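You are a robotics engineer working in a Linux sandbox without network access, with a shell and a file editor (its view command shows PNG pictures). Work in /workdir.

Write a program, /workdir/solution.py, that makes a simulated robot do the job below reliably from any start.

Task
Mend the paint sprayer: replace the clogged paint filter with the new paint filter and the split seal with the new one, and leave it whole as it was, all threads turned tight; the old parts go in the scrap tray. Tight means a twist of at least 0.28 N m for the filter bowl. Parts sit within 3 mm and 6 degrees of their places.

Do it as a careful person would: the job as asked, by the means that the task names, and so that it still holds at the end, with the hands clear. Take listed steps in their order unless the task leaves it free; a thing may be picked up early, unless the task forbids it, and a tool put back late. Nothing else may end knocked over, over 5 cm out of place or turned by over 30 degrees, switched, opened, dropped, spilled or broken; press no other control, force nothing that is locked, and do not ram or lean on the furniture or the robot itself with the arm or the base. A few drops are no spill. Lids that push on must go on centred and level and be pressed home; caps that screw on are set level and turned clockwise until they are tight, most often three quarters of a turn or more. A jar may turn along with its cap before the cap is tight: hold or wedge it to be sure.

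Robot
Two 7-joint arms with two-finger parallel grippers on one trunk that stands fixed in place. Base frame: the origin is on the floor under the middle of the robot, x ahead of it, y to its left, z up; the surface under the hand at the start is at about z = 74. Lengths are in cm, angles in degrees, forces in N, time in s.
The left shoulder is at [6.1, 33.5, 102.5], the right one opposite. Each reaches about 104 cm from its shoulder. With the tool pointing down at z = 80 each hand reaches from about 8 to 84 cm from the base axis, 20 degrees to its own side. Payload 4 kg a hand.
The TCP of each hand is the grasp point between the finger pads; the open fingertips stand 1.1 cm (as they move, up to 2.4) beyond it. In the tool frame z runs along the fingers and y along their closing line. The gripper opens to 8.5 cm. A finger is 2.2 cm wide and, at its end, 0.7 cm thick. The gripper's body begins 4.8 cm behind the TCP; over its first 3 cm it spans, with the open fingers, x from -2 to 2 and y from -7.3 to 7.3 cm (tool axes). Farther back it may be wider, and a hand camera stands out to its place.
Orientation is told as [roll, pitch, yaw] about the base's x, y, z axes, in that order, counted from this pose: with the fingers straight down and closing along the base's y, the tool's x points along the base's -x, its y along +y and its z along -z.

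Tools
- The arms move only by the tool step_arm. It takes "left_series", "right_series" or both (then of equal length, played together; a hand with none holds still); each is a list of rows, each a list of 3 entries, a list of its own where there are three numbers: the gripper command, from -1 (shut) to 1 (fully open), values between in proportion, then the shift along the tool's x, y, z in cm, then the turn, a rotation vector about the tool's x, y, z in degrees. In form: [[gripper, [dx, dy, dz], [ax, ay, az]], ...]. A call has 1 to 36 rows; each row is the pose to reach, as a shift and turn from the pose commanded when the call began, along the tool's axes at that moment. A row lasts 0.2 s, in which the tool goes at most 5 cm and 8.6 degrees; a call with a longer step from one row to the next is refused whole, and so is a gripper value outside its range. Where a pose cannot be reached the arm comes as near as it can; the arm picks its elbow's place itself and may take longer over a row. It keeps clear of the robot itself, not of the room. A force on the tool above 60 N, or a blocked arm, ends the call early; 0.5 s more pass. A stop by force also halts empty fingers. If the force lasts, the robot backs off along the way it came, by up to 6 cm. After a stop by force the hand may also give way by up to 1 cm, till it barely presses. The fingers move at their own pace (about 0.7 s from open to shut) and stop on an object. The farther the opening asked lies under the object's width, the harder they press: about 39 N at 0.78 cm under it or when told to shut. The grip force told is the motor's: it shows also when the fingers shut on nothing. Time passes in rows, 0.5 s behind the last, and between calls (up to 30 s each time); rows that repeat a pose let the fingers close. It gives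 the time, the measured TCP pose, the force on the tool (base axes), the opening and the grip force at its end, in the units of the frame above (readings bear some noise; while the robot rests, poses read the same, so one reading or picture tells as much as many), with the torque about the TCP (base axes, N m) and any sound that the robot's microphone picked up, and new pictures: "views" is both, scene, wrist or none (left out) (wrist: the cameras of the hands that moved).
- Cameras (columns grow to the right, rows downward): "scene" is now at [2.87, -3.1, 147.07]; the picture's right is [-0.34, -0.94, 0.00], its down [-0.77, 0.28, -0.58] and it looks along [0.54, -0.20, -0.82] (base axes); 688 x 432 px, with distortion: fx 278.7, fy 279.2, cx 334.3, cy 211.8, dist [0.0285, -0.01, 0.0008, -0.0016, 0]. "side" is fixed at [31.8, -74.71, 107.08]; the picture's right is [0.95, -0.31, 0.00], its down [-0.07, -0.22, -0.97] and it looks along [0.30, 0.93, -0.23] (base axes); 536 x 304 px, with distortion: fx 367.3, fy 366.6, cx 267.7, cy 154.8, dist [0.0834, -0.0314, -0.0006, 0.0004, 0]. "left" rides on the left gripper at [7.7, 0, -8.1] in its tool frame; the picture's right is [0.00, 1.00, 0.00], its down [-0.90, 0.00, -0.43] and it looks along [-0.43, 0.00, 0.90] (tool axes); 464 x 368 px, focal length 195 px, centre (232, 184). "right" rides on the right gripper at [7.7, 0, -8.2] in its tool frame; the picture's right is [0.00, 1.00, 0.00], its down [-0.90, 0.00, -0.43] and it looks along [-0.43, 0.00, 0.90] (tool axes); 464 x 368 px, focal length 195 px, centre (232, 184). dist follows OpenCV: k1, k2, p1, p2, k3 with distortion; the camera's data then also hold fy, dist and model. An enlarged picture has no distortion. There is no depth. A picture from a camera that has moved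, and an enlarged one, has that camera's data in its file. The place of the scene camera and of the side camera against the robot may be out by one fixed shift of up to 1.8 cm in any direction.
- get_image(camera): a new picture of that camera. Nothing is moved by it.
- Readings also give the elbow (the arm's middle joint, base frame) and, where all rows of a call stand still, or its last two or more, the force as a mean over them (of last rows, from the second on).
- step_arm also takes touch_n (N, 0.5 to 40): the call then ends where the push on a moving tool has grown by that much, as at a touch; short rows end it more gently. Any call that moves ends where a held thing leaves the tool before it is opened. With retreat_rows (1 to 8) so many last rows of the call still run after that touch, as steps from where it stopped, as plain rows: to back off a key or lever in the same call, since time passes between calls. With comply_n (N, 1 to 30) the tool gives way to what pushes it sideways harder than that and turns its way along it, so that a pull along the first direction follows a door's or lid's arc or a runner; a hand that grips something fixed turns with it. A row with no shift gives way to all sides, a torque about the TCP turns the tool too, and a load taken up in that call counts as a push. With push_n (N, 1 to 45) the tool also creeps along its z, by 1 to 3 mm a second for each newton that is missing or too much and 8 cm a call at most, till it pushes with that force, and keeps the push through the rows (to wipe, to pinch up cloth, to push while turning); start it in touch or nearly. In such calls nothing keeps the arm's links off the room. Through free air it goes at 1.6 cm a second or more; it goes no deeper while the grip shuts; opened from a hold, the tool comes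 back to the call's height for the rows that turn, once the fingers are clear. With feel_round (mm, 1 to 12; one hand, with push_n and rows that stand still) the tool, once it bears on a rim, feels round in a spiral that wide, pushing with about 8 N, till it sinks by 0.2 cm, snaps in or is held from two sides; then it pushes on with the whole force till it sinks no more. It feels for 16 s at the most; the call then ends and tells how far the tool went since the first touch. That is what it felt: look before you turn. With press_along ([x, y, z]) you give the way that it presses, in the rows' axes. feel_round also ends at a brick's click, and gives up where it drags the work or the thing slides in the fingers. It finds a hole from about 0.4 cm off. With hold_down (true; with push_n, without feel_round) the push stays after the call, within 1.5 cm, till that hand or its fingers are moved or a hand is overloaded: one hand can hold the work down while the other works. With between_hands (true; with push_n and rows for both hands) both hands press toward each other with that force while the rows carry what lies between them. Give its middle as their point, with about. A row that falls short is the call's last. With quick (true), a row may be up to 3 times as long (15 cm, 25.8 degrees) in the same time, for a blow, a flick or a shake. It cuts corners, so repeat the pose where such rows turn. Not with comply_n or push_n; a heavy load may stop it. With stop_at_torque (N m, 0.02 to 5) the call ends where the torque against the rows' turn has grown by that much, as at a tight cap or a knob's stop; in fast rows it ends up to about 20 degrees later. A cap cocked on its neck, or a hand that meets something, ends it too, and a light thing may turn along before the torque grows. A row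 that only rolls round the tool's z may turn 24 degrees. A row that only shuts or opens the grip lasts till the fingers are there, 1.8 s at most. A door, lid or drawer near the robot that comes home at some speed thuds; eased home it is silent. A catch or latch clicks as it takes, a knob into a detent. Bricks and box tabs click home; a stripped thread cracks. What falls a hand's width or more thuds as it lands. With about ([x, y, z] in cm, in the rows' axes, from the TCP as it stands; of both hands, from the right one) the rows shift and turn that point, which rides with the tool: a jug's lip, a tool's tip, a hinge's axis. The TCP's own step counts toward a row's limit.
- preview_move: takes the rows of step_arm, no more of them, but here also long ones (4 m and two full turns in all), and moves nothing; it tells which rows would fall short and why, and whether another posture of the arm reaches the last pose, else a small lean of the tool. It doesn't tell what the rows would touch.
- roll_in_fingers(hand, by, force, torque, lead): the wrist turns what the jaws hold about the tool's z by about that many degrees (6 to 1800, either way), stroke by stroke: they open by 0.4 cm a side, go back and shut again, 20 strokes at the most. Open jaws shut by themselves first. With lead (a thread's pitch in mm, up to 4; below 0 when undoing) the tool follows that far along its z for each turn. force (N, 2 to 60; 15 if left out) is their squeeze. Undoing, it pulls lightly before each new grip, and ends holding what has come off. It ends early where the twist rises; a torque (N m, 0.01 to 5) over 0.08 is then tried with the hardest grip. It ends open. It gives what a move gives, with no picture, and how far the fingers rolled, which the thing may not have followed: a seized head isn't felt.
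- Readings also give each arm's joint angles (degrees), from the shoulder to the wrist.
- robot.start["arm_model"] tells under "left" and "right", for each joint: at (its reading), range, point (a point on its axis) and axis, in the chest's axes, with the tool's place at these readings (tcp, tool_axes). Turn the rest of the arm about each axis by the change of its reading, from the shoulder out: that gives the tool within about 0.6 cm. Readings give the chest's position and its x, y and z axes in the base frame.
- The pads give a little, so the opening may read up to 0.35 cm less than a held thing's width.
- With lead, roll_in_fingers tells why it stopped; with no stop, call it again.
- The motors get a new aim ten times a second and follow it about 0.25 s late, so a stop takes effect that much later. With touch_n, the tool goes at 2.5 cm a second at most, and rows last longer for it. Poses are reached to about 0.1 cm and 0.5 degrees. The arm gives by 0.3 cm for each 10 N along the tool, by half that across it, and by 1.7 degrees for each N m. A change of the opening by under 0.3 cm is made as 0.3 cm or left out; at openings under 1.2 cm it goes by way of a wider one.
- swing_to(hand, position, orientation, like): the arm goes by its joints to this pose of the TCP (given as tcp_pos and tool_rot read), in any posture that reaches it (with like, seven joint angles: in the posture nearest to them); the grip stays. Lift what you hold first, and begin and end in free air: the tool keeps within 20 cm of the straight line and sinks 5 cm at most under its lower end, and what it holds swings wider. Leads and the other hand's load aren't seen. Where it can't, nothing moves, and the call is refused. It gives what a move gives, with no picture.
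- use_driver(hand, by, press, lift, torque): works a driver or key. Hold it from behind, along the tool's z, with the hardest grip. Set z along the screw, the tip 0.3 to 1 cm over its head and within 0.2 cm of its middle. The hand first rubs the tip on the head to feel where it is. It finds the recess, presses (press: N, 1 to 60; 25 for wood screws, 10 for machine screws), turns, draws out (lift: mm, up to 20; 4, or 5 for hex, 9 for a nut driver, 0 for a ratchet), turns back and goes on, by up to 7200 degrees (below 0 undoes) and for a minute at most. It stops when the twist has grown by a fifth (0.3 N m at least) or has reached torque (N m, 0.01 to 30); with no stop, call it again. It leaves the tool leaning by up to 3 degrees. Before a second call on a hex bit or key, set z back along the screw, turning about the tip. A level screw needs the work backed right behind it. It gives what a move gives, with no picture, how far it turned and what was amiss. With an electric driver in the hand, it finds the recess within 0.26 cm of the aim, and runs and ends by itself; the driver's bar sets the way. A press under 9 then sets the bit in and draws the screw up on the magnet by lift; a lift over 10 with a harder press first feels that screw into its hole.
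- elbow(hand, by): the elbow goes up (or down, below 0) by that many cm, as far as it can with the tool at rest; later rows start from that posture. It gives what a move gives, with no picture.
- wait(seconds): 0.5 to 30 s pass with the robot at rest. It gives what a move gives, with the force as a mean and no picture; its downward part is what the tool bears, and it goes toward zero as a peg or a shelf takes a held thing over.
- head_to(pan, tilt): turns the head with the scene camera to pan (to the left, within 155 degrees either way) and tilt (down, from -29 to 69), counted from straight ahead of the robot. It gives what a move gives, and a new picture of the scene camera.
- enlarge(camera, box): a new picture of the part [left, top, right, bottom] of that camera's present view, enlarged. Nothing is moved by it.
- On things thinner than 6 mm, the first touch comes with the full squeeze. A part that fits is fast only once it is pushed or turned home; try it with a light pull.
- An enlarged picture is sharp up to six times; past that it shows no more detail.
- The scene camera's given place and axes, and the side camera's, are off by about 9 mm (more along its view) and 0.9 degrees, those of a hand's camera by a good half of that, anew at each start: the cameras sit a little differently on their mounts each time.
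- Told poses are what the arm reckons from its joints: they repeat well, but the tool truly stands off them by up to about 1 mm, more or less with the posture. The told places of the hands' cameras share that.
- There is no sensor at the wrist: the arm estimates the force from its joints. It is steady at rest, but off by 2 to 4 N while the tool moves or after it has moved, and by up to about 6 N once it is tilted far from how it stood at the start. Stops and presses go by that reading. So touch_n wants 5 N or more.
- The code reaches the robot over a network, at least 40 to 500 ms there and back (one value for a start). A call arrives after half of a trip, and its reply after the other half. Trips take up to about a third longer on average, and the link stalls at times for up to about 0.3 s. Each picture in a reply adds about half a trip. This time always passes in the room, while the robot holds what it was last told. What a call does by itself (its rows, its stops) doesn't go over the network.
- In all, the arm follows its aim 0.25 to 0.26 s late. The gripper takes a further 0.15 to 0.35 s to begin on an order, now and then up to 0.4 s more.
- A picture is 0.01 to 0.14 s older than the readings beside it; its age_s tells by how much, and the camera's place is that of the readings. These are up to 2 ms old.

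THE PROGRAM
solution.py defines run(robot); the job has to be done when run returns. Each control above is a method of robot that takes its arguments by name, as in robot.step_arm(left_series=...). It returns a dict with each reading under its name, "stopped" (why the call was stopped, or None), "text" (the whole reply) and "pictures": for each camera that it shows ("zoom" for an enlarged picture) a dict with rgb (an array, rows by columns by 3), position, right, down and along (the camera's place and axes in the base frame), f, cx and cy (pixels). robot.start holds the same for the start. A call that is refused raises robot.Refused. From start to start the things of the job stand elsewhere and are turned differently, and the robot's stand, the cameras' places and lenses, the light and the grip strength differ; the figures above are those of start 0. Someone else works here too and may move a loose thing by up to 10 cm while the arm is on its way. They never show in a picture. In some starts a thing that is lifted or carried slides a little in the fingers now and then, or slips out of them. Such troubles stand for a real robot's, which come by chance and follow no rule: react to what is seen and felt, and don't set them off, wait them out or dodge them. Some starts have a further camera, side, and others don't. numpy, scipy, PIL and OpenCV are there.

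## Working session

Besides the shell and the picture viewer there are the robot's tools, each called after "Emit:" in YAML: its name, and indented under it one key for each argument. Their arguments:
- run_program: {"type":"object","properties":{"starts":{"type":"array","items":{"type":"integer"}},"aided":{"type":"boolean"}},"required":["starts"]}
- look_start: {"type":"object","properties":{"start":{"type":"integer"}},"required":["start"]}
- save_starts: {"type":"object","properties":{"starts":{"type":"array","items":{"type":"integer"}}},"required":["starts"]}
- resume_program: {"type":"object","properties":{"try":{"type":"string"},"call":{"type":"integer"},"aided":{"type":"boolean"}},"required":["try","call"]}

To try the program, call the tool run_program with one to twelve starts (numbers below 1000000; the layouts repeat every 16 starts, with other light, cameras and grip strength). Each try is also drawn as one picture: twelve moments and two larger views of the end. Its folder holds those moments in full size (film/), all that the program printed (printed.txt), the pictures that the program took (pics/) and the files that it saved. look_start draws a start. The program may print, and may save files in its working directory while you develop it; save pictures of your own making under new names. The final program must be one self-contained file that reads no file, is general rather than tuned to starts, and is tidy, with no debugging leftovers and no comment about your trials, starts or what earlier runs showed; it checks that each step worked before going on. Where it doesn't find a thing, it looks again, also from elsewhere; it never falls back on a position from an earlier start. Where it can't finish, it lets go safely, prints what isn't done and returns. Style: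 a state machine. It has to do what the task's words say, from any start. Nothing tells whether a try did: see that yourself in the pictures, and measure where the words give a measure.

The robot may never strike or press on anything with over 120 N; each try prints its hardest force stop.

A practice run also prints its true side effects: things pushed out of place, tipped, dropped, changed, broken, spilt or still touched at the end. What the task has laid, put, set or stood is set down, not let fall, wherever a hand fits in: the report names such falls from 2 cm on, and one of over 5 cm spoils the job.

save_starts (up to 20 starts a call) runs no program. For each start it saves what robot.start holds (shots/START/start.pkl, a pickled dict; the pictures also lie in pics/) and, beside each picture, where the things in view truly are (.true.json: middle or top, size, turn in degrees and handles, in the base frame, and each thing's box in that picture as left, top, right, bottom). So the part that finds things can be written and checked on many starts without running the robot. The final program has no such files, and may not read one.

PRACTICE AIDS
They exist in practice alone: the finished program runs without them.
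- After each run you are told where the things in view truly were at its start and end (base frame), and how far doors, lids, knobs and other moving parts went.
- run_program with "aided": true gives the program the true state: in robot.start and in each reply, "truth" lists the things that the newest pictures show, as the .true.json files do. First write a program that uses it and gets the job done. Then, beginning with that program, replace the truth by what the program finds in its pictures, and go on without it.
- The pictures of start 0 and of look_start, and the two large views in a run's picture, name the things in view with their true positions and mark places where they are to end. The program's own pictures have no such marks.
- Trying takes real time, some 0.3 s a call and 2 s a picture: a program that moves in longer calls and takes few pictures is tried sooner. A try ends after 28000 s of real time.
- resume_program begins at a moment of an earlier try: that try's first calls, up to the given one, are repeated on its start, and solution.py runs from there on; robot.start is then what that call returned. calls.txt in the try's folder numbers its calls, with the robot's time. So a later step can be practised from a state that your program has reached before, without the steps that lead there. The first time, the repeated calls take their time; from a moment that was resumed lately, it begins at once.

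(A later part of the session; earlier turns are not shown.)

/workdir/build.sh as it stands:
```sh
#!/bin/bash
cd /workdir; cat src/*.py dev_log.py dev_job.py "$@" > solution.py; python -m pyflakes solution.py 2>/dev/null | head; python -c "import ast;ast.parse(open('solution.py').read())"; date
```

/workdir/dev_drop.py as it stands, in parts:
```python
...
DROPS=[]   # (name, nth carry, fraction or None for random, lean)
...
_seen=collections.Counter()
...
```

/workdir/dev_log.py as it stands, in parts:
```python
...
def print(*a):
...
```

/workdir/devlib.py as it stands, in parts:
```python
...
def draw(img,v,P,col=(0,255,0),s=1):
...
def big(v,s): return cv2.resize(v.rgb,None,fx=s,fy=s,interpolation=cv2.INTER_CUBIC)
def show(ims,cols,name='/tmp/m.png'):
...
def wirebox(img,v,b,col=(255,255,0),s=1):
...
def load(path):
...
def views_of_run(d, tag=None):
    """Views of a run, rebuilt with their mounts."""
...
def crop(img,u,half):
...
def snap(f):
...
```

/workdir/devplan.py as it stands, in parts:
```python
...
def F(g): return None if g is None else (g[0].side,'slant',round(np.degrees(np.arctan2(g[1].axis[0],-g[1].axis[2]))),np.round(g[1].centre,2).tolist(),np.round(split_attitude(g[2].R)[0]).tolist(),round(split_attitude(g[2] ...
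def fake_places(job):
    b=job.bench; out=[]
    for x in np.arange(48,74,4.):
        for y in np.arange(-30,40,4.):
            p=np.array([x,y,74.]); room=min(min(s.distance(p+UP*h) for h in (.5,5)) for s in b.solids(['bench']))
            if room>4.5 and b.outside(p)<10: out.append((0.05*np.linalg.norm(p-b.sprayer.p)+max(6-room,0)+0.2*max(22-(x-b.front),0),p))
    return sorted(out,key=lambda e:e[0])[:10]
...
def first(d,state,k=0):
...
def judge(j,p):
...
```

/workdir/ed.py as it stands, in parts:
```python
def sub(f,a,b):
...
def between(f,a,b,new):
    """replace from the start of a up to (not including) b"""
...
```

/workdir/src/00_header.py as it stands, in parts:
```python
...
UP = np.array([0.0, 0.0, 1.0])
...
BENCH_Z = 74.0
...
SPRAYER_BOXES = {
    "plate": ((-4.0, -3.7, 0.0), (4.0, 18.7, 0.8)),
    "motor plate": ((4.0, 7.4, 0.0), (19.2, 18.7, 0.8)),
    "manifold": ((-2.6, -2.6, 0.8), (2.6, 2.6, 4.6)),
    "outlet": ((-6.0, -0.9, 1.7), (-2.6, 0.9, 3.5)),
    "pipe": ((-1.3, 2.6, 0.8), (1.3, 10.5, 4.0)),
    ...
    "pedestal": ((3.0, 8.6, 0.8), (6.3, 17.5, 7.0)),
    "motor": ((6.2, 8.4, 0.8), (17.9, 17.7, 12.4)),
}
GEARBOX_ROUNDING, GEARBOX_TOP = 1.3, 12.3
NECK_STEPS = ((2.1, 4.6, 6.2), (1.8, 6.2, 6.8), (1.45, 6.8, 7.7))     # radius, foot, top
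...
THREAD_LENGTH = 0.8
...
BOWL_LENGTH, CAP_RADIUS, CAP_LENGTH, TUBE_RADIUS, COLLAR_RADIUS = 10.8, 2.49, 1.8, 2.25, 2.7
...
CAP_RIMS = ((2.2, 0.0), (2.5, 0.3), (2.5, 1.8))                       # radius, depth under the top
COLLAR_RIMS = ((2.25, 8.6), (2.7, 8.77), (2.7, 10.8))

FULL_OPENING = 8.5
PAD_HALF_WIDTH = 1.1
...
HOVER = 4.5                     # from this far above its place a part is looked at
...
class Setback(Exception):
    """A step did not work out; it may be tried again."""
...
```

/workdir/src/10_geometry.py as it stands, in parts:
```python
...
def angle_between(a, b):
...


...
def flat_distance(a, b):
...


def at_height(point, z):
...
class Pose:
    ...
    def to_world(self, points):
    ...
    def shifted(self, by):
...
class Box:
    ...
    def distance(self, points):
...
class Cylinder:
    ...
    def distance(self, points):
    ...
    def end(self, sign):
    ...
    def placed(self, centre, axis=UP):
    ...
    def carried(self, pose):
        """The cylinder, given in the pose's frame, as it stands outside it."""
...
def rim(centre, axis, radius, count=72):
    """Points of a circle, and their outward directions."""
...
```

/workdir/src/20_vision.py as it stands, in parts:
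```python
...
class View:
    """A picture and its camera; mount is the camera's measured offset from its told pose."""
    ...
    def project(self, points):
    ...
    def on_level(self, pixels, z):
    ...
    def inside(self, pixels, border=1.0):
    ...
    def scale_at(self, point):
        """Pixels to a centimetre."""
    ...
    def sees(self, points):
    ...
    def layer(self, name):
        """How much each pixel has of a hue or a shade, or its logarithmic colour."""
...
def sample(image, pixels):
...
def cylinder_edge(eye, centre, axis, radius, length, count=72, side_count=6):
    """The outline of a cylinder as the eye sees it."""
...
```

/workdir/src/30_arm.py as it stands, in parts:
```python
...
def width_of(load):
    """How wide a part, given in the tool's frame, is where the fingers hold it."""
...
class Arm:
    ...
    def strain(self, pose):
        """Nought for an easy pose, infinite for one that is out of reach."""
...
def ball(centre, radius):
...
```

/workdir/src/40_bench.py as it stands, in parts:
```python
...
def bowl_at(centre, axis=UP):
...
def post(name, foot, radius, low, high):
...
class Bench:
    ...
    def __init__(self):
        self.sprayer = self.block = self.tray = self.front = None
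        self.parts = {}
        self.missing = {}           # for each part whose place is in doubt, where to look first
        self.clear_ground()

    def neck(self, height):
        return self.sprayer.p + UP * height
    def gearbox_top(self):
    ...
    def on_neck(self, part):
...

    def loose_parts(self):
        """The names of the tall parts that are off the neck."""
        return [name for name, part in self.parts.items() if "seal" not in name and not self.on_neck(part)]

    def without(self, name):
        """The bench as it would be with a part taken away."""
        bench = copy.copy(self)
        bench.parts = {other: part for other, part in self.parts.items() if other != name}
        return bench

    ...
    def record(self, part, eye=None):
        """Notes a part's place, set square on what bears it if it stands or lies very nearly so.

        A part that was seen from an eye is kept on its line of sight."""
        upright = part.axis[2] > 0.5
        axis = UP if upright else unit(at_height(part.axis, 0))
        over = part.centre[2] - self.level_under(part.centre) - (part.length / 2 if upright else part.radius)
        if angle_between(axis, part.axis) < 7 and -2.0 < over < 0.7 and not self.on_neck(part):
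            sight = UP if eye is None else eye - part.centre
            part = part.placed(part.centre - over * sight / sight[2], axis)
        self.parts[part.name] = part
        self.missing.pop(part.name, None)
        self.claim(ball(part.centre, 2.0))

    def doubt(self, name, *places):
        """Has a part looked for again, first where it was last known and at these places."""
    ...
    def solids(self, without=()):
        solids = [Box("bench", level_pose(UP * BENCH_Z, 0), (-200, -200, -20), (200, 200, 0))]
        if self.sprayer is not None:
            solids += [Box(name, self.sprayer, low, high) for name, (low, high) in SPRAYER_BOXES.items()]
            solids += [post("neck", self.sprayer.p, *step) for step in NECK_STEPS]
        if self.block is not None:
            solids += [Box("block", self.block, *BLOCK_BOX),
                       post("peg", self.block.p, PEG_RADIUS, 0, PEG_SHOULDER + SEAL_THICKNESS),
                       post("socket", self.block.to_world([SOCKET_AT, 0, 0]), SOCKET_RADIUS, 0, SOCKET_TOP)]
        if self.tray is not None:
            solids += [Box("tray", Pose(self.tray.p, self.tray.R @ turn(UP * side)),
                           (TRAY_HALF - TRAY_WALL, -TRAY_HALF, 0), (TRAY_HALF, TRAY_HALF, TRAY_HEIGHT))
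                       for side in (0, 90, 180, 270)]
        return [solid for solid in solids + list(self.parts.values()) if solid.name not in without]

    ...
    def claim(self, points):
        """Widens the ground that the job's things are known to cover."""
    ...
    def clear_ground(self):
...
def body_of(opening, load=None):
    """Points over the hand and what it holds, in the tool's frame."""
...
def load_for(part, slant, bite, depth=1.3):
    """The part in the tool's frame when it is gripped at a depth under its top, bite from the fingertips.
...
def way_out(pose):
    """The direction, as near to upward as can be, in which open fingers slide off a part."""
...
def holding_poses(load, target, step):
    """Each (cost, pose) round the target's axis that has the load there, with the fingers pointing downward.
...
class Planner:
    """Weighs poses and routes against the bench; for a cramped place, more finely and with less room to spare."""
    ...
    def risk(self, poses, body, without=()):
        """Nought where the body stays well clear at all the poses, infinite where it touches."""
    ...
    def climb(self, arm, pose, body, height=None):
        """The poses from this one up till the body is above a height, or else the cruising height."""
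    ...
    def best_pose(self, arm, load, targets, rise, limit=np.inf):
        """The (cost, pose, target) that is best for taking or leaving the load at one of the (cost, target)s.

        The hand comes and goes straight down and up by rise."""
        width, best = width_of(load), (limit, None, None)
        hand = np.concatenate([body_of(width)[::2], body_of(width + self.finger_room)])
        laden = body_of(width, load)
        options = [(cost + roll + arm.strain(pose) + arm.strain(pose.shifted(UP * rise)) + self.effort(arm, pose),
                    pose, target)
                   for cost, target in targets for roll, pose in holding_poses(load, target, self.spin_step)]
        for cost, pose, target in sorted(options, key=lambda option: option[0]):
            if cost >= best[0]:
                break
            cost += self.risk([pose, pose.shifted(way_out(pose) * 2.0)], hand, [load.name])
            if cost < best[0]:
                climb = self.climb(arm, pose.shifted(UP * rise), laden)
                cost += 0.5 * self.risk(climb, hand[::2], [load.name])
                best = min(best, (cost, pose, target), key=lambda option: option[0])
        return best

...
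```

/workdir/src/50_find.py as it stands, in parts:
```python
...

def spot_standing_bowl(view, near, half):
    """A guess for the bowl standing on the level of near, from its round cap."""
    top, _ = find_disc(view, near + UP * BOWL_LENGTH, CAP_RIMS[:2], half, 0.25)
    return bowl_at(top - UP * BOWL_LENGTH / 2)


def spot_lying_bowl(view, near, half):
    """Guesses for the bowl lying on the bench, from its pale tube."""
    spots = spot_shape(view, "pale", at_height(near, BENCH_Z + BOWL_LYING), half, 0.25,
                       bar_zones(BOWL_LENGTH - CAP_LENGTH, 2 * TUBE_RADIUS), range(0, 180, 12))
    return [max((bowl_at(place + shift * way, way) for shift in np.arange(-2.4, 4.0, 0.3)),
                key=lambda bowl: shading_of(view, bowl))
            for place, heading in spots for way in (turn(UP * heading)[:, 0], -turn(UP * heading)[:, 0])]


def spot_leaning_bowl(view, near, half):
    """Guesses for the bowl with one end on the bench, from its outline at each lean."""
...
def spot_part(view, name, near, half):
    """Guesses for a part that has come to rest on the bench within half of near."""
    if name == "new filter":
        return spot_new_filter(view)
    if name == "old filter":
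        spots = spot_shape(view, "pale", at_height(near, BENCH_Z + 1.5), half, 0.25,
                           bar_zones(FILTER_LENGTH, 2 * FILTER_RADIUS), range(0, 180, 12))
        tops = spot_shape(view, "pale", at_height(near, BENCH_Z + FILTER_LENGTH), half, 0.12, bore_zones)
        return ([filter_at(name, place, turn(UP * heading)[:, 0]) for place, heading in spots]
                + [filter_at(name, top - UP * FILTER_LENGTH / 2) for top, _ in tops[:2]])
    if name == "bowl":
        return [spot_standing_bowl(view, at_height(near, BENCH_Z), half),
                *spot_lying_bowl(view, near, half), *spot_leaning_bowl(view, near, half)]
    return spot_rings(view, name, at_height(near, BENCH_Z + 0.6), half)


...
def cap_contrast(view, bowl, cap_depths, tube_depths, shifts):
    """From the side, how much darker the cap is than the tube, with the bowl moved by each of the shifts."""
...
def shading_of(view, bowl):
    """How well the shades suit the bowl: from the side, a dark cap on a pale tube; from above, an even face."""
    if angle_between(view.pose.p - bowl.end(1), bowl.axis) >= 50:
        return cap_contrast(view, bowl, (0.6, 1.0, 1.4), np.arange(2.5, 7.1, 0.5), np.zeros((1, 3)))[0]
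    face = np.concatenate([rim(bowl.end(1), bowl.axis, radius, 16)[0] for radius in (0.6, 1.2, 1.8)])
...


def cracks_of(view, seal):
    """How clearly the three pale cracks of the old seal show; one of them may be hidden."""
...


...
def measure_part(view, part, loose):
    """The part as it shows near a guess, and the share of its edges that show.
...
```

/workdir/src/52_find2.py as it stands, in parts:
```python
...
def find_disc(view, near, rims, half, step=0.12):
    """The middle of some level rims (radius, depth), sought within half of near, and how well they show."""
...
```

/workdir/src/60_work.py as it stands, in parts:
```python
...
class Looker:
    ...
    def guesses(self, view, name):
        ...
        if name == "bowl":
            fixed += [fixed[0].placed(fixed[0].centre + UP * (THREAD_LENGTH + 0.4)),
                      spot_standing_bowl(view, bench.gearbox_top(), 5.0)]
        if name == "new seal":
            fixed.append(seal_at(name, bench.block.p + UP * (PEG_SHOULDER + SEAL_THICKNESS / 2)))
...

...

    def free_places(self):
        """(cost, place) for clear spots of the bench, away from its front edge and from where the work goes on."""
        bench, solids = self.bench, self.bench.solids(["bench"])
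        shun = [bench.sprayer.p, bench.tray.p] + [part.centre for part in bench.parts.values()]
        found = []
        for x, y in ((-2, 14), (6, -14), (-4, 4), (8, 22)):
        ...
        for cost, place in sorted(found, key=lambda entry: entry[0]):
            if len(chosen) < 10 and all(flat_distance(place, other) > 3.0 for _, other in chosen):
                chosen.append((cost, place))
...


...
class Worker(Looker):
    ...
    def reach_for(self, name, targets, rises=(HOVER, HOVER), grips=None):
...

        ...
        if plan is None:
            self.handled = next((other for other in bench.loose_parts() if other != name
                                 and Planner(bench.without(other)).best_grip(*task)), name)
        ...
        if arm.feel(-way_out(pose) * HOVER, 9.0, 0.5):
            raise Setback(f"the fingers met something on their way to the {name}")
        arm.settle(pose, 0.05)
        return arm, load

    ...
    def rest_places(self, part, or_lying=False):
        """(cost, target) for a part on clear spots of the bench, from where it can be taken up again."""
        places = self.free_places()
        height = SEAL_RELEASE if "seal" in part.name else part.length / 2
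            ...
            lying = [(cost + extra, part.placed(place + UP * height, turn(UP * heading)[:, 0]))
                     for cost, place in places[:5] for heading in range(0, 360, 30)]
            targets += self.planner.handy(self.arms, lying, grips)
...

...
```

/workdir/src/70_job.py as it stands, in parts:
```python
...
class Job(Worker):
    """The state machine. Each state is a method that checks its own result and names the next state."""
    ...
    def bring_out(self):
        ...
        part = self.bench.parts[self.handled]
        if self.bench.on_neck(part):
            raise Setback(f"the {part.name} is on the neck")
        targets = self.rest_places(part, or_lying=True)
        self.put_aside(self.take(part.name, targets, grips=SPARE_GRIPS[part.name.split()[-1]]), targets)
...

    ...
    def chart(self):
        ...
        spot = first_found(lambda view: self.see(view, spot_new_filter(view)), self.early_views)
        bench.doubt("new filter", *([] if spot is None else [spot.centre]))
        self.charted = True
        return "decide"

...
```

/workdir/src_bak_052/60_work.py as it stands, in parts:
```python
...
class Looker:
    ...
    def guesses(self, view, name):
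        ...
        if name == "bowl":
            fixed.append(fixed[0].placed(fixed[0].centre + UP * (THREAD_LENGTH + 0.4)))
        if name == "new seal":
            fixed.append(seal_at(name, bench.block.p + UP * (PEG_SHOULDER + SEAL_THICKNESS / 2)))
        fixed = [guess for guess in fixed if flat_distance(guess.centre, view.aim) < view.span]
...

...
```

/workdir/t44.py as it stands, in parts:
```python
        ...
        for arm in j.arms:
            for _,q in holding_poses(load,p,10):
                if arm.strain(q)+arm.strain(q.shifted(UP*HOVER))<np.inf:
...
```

```bash
cd /workdir && cat > t45.py <<'E'
from devlib import *
ims=[]
for d in ('053_start0','053_start7','053_start8'):
    vs=[v for v in views_of_run('runs/'+d) if 'locate' in v.r['tag'] or 'overviews' in v.r['tag']]
    t=vs[-1].truth['filter bowl']; c=np.array(t['centre'])
    vs=[v for v in vs if v.inside(v.project(c),20) and np.allclose(v.truth['filter bowl']['centre'],c,atol=.5)]
    print(d,[(v.r['n'],round(v.focal[0])) for v in vs[:12]])
    for v in vs[:5]:
        s=v.scale_at(c); ims.append(cv2.resize(crop(v.rgb,v.project(c),int(11*s)),(280,280),interpolation=cv2.INTER_CUBIC))
    while len(ims)%5: ims.append(np.zeros((280,280,3),np.uint8))
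show(ims,5)
E
python t45.py
```

```text
053_start0 [(82, 726), (84, 532), (86, 807), (88, 584), (90, 492), (92, 570), (99, 599), (101, 532), (111, 520), (113, 772), (115, 584), (117, 492)]
053_start7 [(84, 195), (86, 866), (98, 195), (104, 195), (110, 195), (116, 195), (122, 195), (135, 659), (137, 898), (145, 195), (151, 195), (157, 195)]
053_start8 [(89, 195), (96, 195), (103, 195), (111, 195), (118, 195), (120, 772), (122, 855)]
```

View /tmp/m.png

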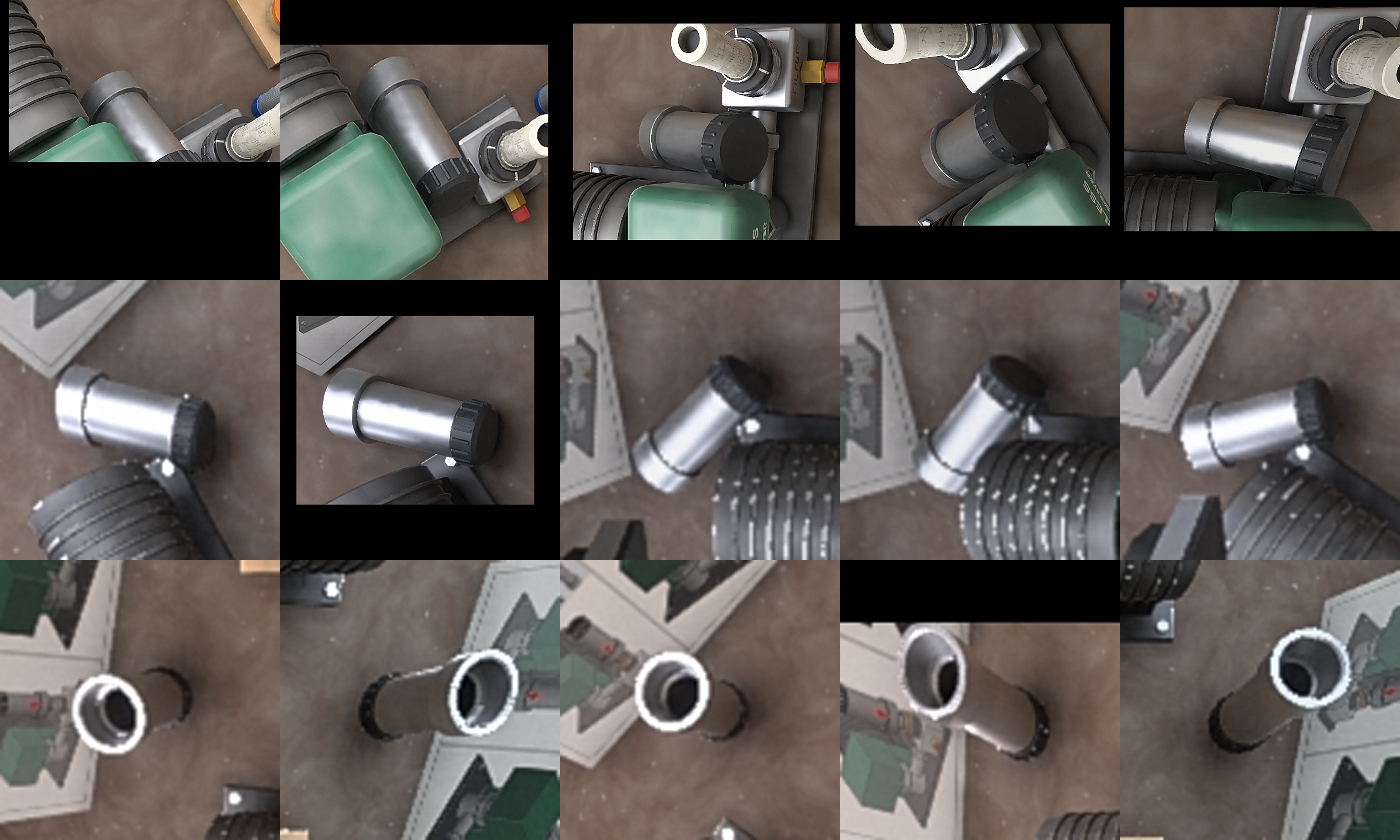

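```bash
cd /workdir && cat > t46.py <<'E'
from devplan import *
ims=[]
j=snap(first('053_start8','find_part',1)); S=j.bench.sprayer
vs=[v for v in views_of_run('runs/053_start8')]
c=S.to_world([10,13,7.7])
vs=[v for v in vs if v.inside(v.project(c),70)]
vs=sorted(vs,key=lambda v:-angle_between(v.pose.p-c,UP))
print([(v.r['n'],round(v.focal[0]),round(angle_between(v.pose.p-c,UP))) for v in vs])
sel=vs[:5]
for v in sel+[View(load('runs/053_start8/pics/000_side'))] if os.path.exists('runs/053_start8/pics/000_side.png') else vs[:6]:
    s=460/(22*v.scale_at(c)); im=big(v,s)
    e=cylinder_edge(v.pose.p,S.to_world([12.05,13.05,7.75]),S.R[:,0],4.65,11.7,72,30)
    draw(im,v,e[0][e[3]],s=s)
    for n in ('pedestal','motor plate'): wirebox(im,v,Box(n,S,*SPRAYER_BOXES[n]),s=s)
    ims.append(crop(im,v.project(c)*s,230))
show(ims,3)
E
python t46.py
```

```text
[(98, 561, 30), (41, 195, 27), (89, 195, 27), (45, 195, 23), (103, 195, 23), (111, 195, 21), (53, 195, 19), (37, 460, 13), (87, 458, 13)]
```

View /tmp/m.png

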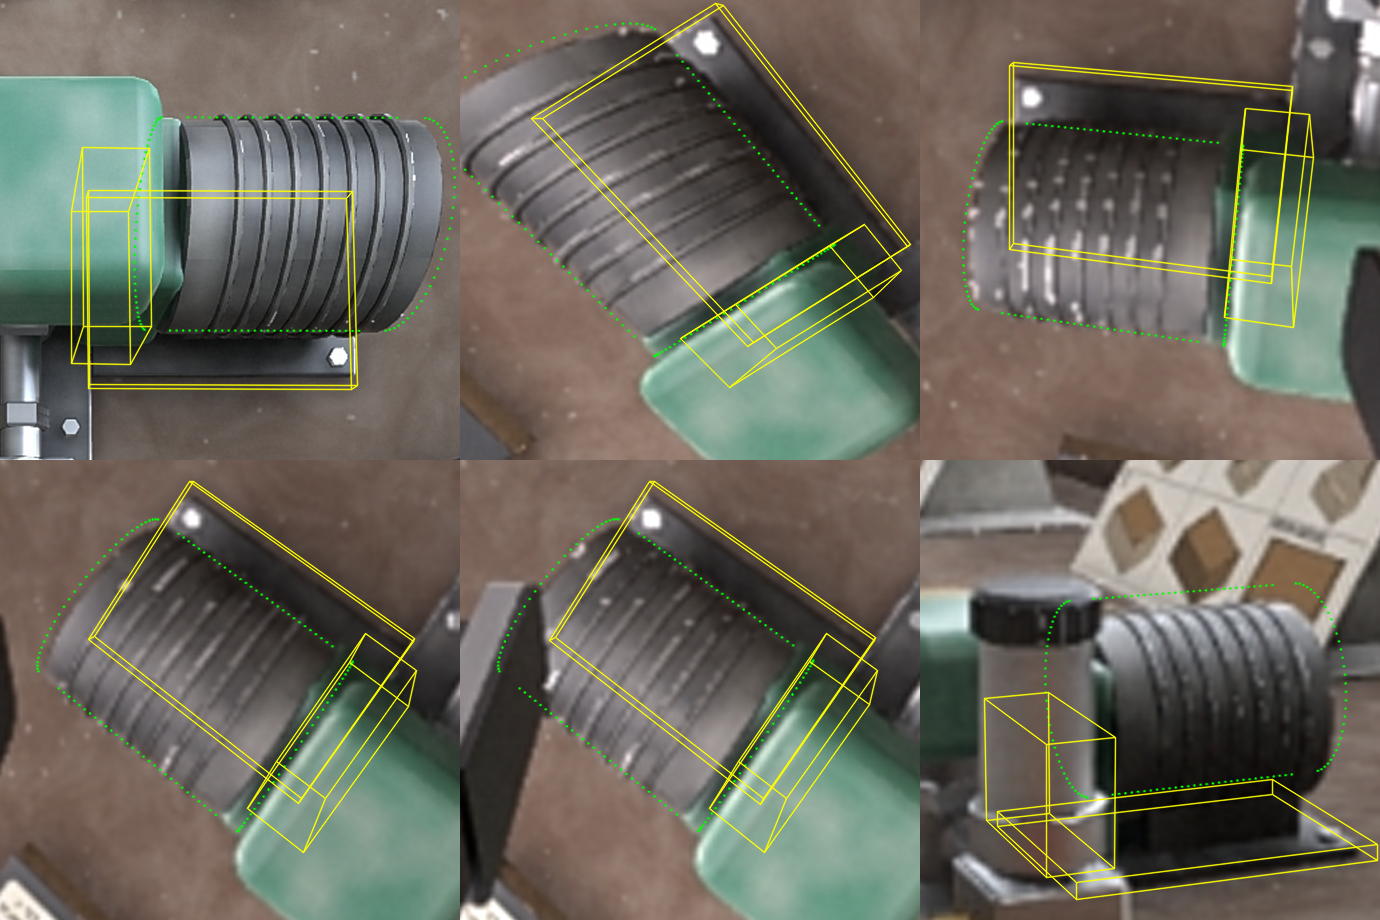

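```bash
cd /workdir && cat > /tmp/e5.py <<'E'
import sys; sys.path.insert(0,'/workdir')
from ed import *
sub('src/00_header.py','''    "motor": ((6.2, 8.4, 0.8), (17.9, 17.7, 12.4)),
}
''','''    "motor foot": ((6.2, 9.7, 0.8), (16.6, 16.4, 4.5)),
}
MOTOR = ((11.9, 13.05, 7.7), (1, 0, 0), 4.75, 11.4)                   # middle, axis, radius, length
''')
sub('src/00_header.py','''COLLAR_RIMS = ((2.25, 8.6), (2.7, 8.77), (2.7, 10.8))
''','''COLLAR_RIMS = ((2.25, 8.6), (2.7, 8.77), (2.7, 10.8))
MOUTH_RIMS = ((2.7, 0.0), (2.15, 0.0))                                # of the bowl when it is upside down
''')
sub('src/40_bench.py','''            solids += [post("neck", self.sprayer.p, *step) for step in NECK_STEPS]
''','''            solids += [post("neck", self.sprayer.p, *step) for step in NECK_STEPS]
            solids.append(Cylinder("motor", *MOTOR).carried(self.sprayer))
''')
sub('src/40_bench.py','''        self.clear_ground()

    def neck(''','''        self.snags = []             # poses in which a hand has met something unforeseen
        self.clear_ground()

    def neck(''')
between('src/40_bench.py','''    def loose_parts(self):''','''    def without(''','''    def movable(self):
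        """The names of the tall parts that can be taken out of a hand's way."""
        return [name for name, part in self.parts.items()
                if "seal" not in name and (name == "old filter" or not self.on_neck(part))]

''')
sub('src/40_bench.py','''        self.missing.pop(part.name, None)
        self.claim(ball(part.centre, 2.0))
''','''        self.missing.pop(part.name, None)
''')
sub('src/40_bench.py','''            cost += self.risk([pose, pose.shifted(way_out(pose) * 2.0)], hand, [load.name])
''','''            cost += self.risk([pose, pose.shifted(way_out(pose) * 2.0)], hand, [load.name])
            cost += 10 * sum(flat_distance(pose.p, snag.p) < 7 and angle_between(pose.R[:, 2], snag.R[:, 2]) < 20
                             for snag in self.bench.snags)
''')
sub('src/60_work.py','bench.loose_parts()','bench.movable()')
sub('src/60_work.py','''            raise Setback(f"the fingers met something on their way to the {name}")
''','''            bench.snags.append(pose)
            raise Setback(f"the hand met something on its way to the {name}")
''')
sub('src/60_work.py','''    def free_places(self):
        """(cost, place) for clear spots of the bench, away from its front edge and from where the work goes on."""''',
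'''    def free_places(self, name):
        """(cost, place) for clear spots for a part, away from the front edge and from where the work goes on."""''')
sub('src/60_work.py','''[part.centre for part in bench.parts.values()]
''','''[part.centre for part in bench.without(name).parts.values()]
''')
sub('src/60_work.py','if len(chosen) < 10 and','if len(chosen) < 20 and')
sub('src/60_work.py','places = self.free_places()','places = self.free_places(part.name)')
sub('src/60_work.py','for cost, place in places[:5] for heading','for cost, place in places[::2] for heading')
sub('src/70_job.py','''        if self.bench.on_neck(part):
            raise Setback(f"the {part.name} is on the neck")
''','''        if self.bench.on_neck(part):
            return "scrap_filter" if part.name == "old filter" else "recover"
''')
sub('src/70_job.py','''        bench.doubt("new filter", *([] if spot is None else [spot.centre]))
''','''        bench.doubt("new filter")
        if spot is not None:
            bench.doubt("new filter", spot.centre)
            bench.claim(ball(spot.centre, 2.0))
''')
between('src/50_find.py','def spot_standing_bowl(','def spot_lying_bowl(','''def spot_standing_bowl(view, near, half):
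    """Guesses for the bowl standing on the level of near: from its round cap, and upside down from its mouth."""
    return [bowl_at(find_disc(view, near + UP * BOWL_LENGTH, rims, half, 0.25)[0] - UP * BOWL_LENGTH / 2, axis)
            for rims, axis in ((CAP_RIMS[:2], UP), (MOUTH_RIMS, -UP))]


''')
sub('src/50_find.py','''        return [spot_standing_bowl(view, at_height(near, BENCH_Z), half),
                *spot_lying_bowl(view, near, half), *spot_leaning_bowl(view, near, half)]
''','''        return [bowl for spot in (spot_standing_bowl, spot_lying_bowl, spot_leaning_bowl)
                for bowl in spot(view, at_height(near, BENCH_Z), half)]
''')
sub('src/60_work.py','''            fixed += [fixed[0].placed(fixed[0].centre + UP * (THREAD_LENGTH + 0.4)),
                      spot_standing_bowl(view, bench.gearbox_top(), 5.0)]
''','''            fixed.append(fixed[0].placed(fixed[0].centre + UP * (THREAD_LENGTH + 0.4)))
            fixed += spot_standing_bowl(view, bench.gearbox_top(), 5.0)
''')
between('src/50_find.py','''    """How well the shades suit the bowl''','''def cracks_of(''','''    """How well the shades suit the bowl: a dark cap on a pale tube, an even face, or a pale rim round its mouth."""
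    def shades(end, *radii):
        points = np.concatenate([rim(bowl.end(end), bowl.axis, radius, 16)[0] for radius in radii])
        return sample(view.layer("dark"), view.project(points))[view.sees(points)]

    if bowl.axis[2] < -0.999:
        inside, edge = shades(-1, 0.8, 1.4), shades(-1, 2.42)
        return np.median(inside) - np.percentile(edge, 75) if len(inside) and len(edge) else 0
    if angle_between(view.pose.p - bowl.end(1), bowl.axis) >= 50:
        return cap_contrast(view, bowl, (0.6, 1.0, 1.4), np.arange(2.5, 7.1, 0.5), np.zeros((1, 3)))[0]
    face = shades(1, 0.6, 1.2, 1.8)
    return 1 - 2 * np.ptp(np.percentile(face, (10, 90))) if len(face) else 0


''')
sub('src/50_find.py','''    upright = part.axis[2] > 0.5
    if part.name == "bowl" and angle_between''','''    upright = part.axis[2] > 0.5
    if part.name == "bowl" and part.axis[2] < -0.999:
        mouth, score = find_disc(view, part.end(-1), MOUTH_RIMS, 0.6, 0.06)
        return part.placed(mouth - UP * BOWL_LENGTH / 2, -UP), score
    if part.name == "bowl" and angle_between''')
sub('devplan.py','def fake_places(job):','def fake_places(job,name=None):')
sub('devplan.py','loose_parts','movable')
E
python /tmp/e5.py; echo "Bench.snags=()" >> devlib.py; cat > t47.py <<'E'
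from devplan import *
d='053_start8'
for v in views_of_run('runs/'+d):
    if v.r['n']<75: continue
    c=np.array([83.4,5.5,79.4]); h,w=v.rgb.shape[:2]; v.aim=v.on_level(np.array([w/2,h/2]),BENCH_Z+2); v.span=11.0 if v.focal[0]>200 else 22.
    g=spot_standing_bowl(v,at_height(v.aim,74),v.span)[1]; p,s=measure_part(v,g,True)
    print(v.r['n'],round(v.focal[0]),bool(v.inside(v.project(c),20)),p.centre,round(s,2),round(shading_of(v,g),2),round(shading_of(v,p),2), '| at truth',round(measure_part(v,bowl_at(c,-UP),True)[1],2),round(shading_of(v,bowl_at(c,-UP)),2)); v.layers={}
for d in ('053_start0','053_start7'):
    j=snap(first(d,'bring_out')); print(d,*judge(j,j.bench.parts['bowl'])); j.planner=Planner(j.bench,True); print(d,*judge(j,j.bench.parts['bowl']))
j=snap(first('053_start8','take_off_bowl')); print(*judge(j,bowl_at(c,-UP)))
E
timeout 570 python t47.py
```

```text
77 653 False [60.42  5.26 79.4 ] 0.3 0.12 -0.07 | at truth 0.0 0
79 647 False [65.25 -4.55 79.4 ] 0.34 -0.7 -0.82 | at truth 0.0 0
82 789 False [ 63.74 -11.66  79.4 ] 0.38 -0.78 -0.75 | at truth 0.0 0
84 756 False [59.18  2.16 79.4 ] 0.32 0.16 0.2 | at truth 0.0 0
87 458 False [60.35 11.58 79.4 ] 0.34 -0.13 -0.07 | at truth 0.0 0
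89 195 True [83.53  5.6  79.4 ] 0.81 0.96 0.98 | at truth 0.81 0.95
92 855 False [ 92.17 -17.97  79.4 ] 0.25 -0.58 -0.69 | at truth 0.0 0
94 835 False [ 90.14 -28.    79.4 ] 0.2 -0.16 -0.15 | at truth 0.0 0
96 195 True [ 66.97 -28.41  79.4 ] 0.69 0.43 0.43 | at truth 0.82 0.74
98 561 False [67.43 17.67 79.4 ] 0.29 -0.39 -0.3 | at truth 0.0 0
101 553 False [58.53  8.   79.4 ] 0.39 0.02 -0.01 | at truth 0.05 0
103 195 True [83.46  5.64 79.4 ] 0.84 0.99 1.05 | at truth 0.84 1.05
106 807 False [ 92.33 -16.77  79.4 ] 0.27 -0.19 -0.19 | at truth 0.0 0
108 798 False [ 89.66 -27.74  79.4 ] 0.21 -0.16 -0.16 | at truth 0.0 0
111 195 True [85.79 53.04 79.4 ] 0.42 0 0 | at truth 0.66 0.52
113 866 False [54.06 35.32 79.4 ] 0.28 -0.66 -0.66 | at truth 0.0 0
115 866 False [54.35 43.31 79.4 ] 0.31 -0.72 -0.74 | at truth 0.0 0
118 195 True [83.75  5.56 79.4 ] 0.86 0.91 1.08 | at truth 0.86 0.85
120 772 True [83.55  5.48 79.4 ] 0.79 1.09 1.09 | at truth 0.79 0.97
122 855 True [83.55  5.51 79.4 ] 0.77 0.94 1.14 | at truth 0.78 1.01
124 195 False [ 56.47 -32.52  79.4 ] 0.58 0.63 0.63 | at truth 0.0 0
127 195 False [53.45 69.58 79.4 ] 0.46 0 0 | at truth 0.0 0
129 921 False [58.8  35.55 79.4 ] 0.33 -0.74 -0.74 | at truth 0.0 0
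131 826 False [55.33 41.65 79.4 ] 0.34 -0.85 -0.62 | at truth 0.0 0
134 466 False [ 56.49 -10.26  79.4 ] 0.26 -0.63 -0.71 | at truth 0.0 0
136 466 False [59.18  4.61 79.4 ] 0.38 -0.66 -0.81 | at truth 0.0 0
138 764 False [59.96  2.54 79.4 ] 0.29 0.08 -0.18 | at truth 0.0 0
140 540 False [72.81 -8.33 79.4 ] 0.3 -0.66 -0.69 | at truth 0.0 0
142 1056 False [73.05 -4.25 79.4 ] 0.2 -0.29 -0.43 | at truth 0.0 0
053_start0 NONE [] 5
053_start0 NONE [] 9
053_start7 NONE [] 4Traceback (most recent call last):
  File "/workdir/t47.py", line 9, in <module>
    j=snap(first(d,'bring_out')); print(d,*judge(j,j.bench.parts['bowl'])); j.planner=Planner(j.bench,True); print(d,*judge(j,j.bench.parts['bowl']))
                                                                                                                      ~~~~~^^^^^^^^^^^^^^^^^^^^^^^^^
  File "/workdir/devplan.py", line 33, in judge
    return F(g),'depth',round(g[1].end(1)@g[1].axis,1),'stand' if t.axis[2]>.5 else 'lay',t.centre,'risk',round(j.planner.risk([g[2]],body_of(width_of(g[1])+FINGER_ROOM),[p.name])),round(time.time()-t0)
                                                                                                          ~~~~~^^^^^^^^^^^^^^^^^^^^^^^^^^^^^^^^^^^^^^^^^^^^^^^^^^^^^^^^^^^^^^^^^^^^^
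OverflowError: cannot convert float infinity to integer
```

```bash
cd /workdir && sed -i 's/body_of(width_of(g\[1\])+FINGER_ROOM)/body_of(width_of(g[1])+j.planner.finger_room)/' devplan.py && sed -i "s/for d in ('053_start0','053_start7')/for d in ('053_start0',)/; s/holding_poses(load,p,10)/holding_poses(load,p,5)/; s/\[:8\]/[:12]/" t44.py && python t44.py && python - <<'E'
from devplan import *
j=snap(first('053_start7','bring_out')); j.planner=Planner(j.bench,True); print(*judge(j,j.bench.parts['bowl']))
j=snap(first('053_start8','take_off_bowl')); print(*judge(j,bowl_at([83.5,5.5,79.4],-UP)))
E
```

```text
053_start0 [59.02  5.04 74.  ] [63.14 10.61 78.71] [-0.88  0.05  0.47] {'old seal': [59.0, 5.0, 81.0], 'new seal': [66.6, -7.4, 76.6], 'bowl': [63.1, 10.6, 78.7], 'old filter': [59.0, 5.0, 84.4], 'new filter': [60.8, -2.2, 77.6]}
   ([(0.1, 'motor'), (0.28, 'bench'), (0.98, 'motor foot')], [-75, 0.5, 9.7], 'right', 35)
   ([(0.05, 'bench'), (0.27, 'motor'), (1.17, 'manifold')], [-75, 0.5, 9.7], 'right', 39)
   ([(-0.17, 'bench'), (0.49, 'motor'), (0.76, 'manifold')], [-75, 0.5, 9.7], 'right', 44)
   ([(-0.21, 'gearbox'), (-0.19, 'pipe'), (0.04, 'manifold')], [-30, 0.5, 1.3], 'left', 49)
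   ([(-0.21, 'gearbox'), (-0.19, 'pipe'), (0.04, 'manifold')], [30, 0.5, 1.3], 'left', 49)
   ([(-0.3, 'manifold'), (-0.28, 'neck'), (-0.22, 'neck')], [-90, 0.5, 5.2], 'right', 47)
   ([(-0.31, 'motor'), (-0.29, 'bench'), (0.56, 'motor foot')], [-75, 1.2, 9.7], 'right', 35)
   ([(-0.33, 'pipe'), (-0.06, 'manifold'), (0.01, 'gearbox')], [-30, 0.5, 1.3], 'left', 51)
   ([(-0.33, 'pipe'), (-0.06, 'manifold'), (0.01, 'gearbox')], [30, 0.5, 1.3], 'left', 51)
   ([(-0.34, 'motor'), (0.53, 'bench'), (0.81, 'motor foot')], [-75, 0.5, 9.7], 'right', 31)
   ([(-0.36, 'pipe'), (-0.24, 'neck'), (-0.21, 'old seal')], [-45, 0.5, 1.3], 'left', 50)
   ([(-0.36, 'pipe'), (-0.24, 'neck'), (-0.21, 'old seal')], [45, 0.5, 1.3], 'left', 50)
('left', 'slant', 45, [-2.9, 0.0, 4.53], [47.0, -18.0, 0.0], 36) depth 0.1 stand [72.  22.  79.4] risk 28 7
('left', 'slant', 135, [-0.14, 0.0, 1.49], [12.0, -43.0, 0.0], 15) depth 6.4 lay [ 68.  -18.   76.6] risk 2 4
```

```bash
cd /workdir && python - <<'E'
from devplan import *
j=snap(first('053_start0','bring_out')); j.planner=P=Planner(j.bench,True); b=j.bench; p=b.parts['bowl']
load=load_for(p,-75,.5,9.7); arm=j.arms[0]
print(P.best_pose(arm,load,[(0,p)],HOVER)[0])
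T=j.rest_places(p,True); print(len(T),P.best_pose(arm,load,T,HOVER)[0])
w=width_of(load); hand=np.concatenate([body_of(w)[::2],body_of(w+.8)])
for _,q in holding_poses(load,p,5):
    if arm.strain(q)<np.inf and P.risk([q],hand,['bowl'])<np.inf:
        print(q.R[:,2],q.R[:,1],P.risk([q],hand,['bowl']),[min((round(float(s.distance(c.to_world(hand)).min()),2),s.name) for s in b.solids(['bowl'])) for c in [q.shifted(way_out(q)*2)]+P.climb(arm,q.shifted(UP*HOVER),body_of(w,load))])
E
```

```text
inf
29 41.41587689650321
[-0.11  0.56 -0.82] [-0.32 -0.8  -0.51] 26.495697320908302 [(0.65, 'motor'), (-0.18, 'motor'), (1.01, 'motor'), (2.15, 'gearbox'), (3.89, 'old filter'), (4.93, 'old filter'), (5.93, 'old filter')]
```

```bash
cd /workdir && for d in runs/0[2-5][0-9]_start*; do [ -f $d/printed.txt ] && grep -H -m3 -iE "left the|not in the fingers|slipped|leaves|has left" $d/printed.txt | cut -c1-170; done | sed 's#runs/##; s#/printed.txt##' | head -60
```

```text
023_start103:scrap_seal: the left hand was stopped: stopped in row 27 (left hand): the held thing left the tool; the commanded pose is now the measured o
023_start104:scrap_seal: the old seal is not in the fingers
023_start111:scrap_filter: the left hand was stopped: stopped in row 16 (left hand): the held thing left the tool; the commanded pose is now the measured
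025_start104:['left_tcp_pos: [59.01, 5.04, 84.72]', 'left_contact_force: [-0.8, -1.0, -1.2]', 'left_opening: 2.56', 'left_grasp_force: 0.1', 'stopped in 
031_start141:take_off_bowl: the left hand was stopped: stopped in row 14 (left hand): the held thing left the tool; the commanded pose is now the measure
034_start141:stopped in row 14 (left hand): the held thing left the tool; the commanded pose is now the measured one
036_start11:scrap_filter: the old filter is not in the fingers
039_start0:take_off_bowl: the left hand was stopped: stopped in row 6 (left hand): the held thing left the tool; the commanded pose is now the measured o
044_start209:put_on_bowl: the left hand was stopped: stopped in row 8 (left hand): the held thing left the tool; the commanded pose is now the measured o
044_start215:take_off_bowl: the left hand was stopped: stopped in row 4 (left hand): the held thing left the tool; the commanded pose is now the measured
044_start215:take_off_bowl: the left hand was stopped: stopped in row 8 (left hand): the held thing left the tool; the commanded pose is now the measured
044_start217:fit_filter: the right hand was stopped: stopped in row 11 (right hand): the held thing left the tool; the commanded pose is now the measured
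048_start3:put_on_bowl: the left hand was stopped: stopped in row 5 (left hand): the held thing left the tool; the commanded pose is now the measured one
048_start5:put_on_bowl: the left hand was stopped: stopped in row 3 (left hand): the held thing left the tool; the commanded pose is now the measured one
050_start9:take_off_bowl: the left hand was stopped: stopped in row 6 (left hand): the held thing left the tool; the commanded pose is now the measured o
053_start9:take_off_bowl: the bowl is not in the fingers
```

```bash
cd /workdir && cat > x_bowl3.py <<'E'
_run=run
_pob=Job.put_on_bowl
_once=[]
def put_on_bowl(self):
    if not _once and not DROPS: _once.append(1); DROPS.append(('bowl',_seen['bowl']+1,None,0))
    return _pob(self)
Job.put_on_bowl=put_on_bowl
def run(robot):
    if int(abs(sum(robot.start['right_joint angles'])*10))%2: DROPS.append(('bowl',1,None,0))
    _run(robot)
E
./build.sh dev_drop.py x_bowl3.py
```

```text
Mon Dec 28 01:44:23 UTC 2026
```

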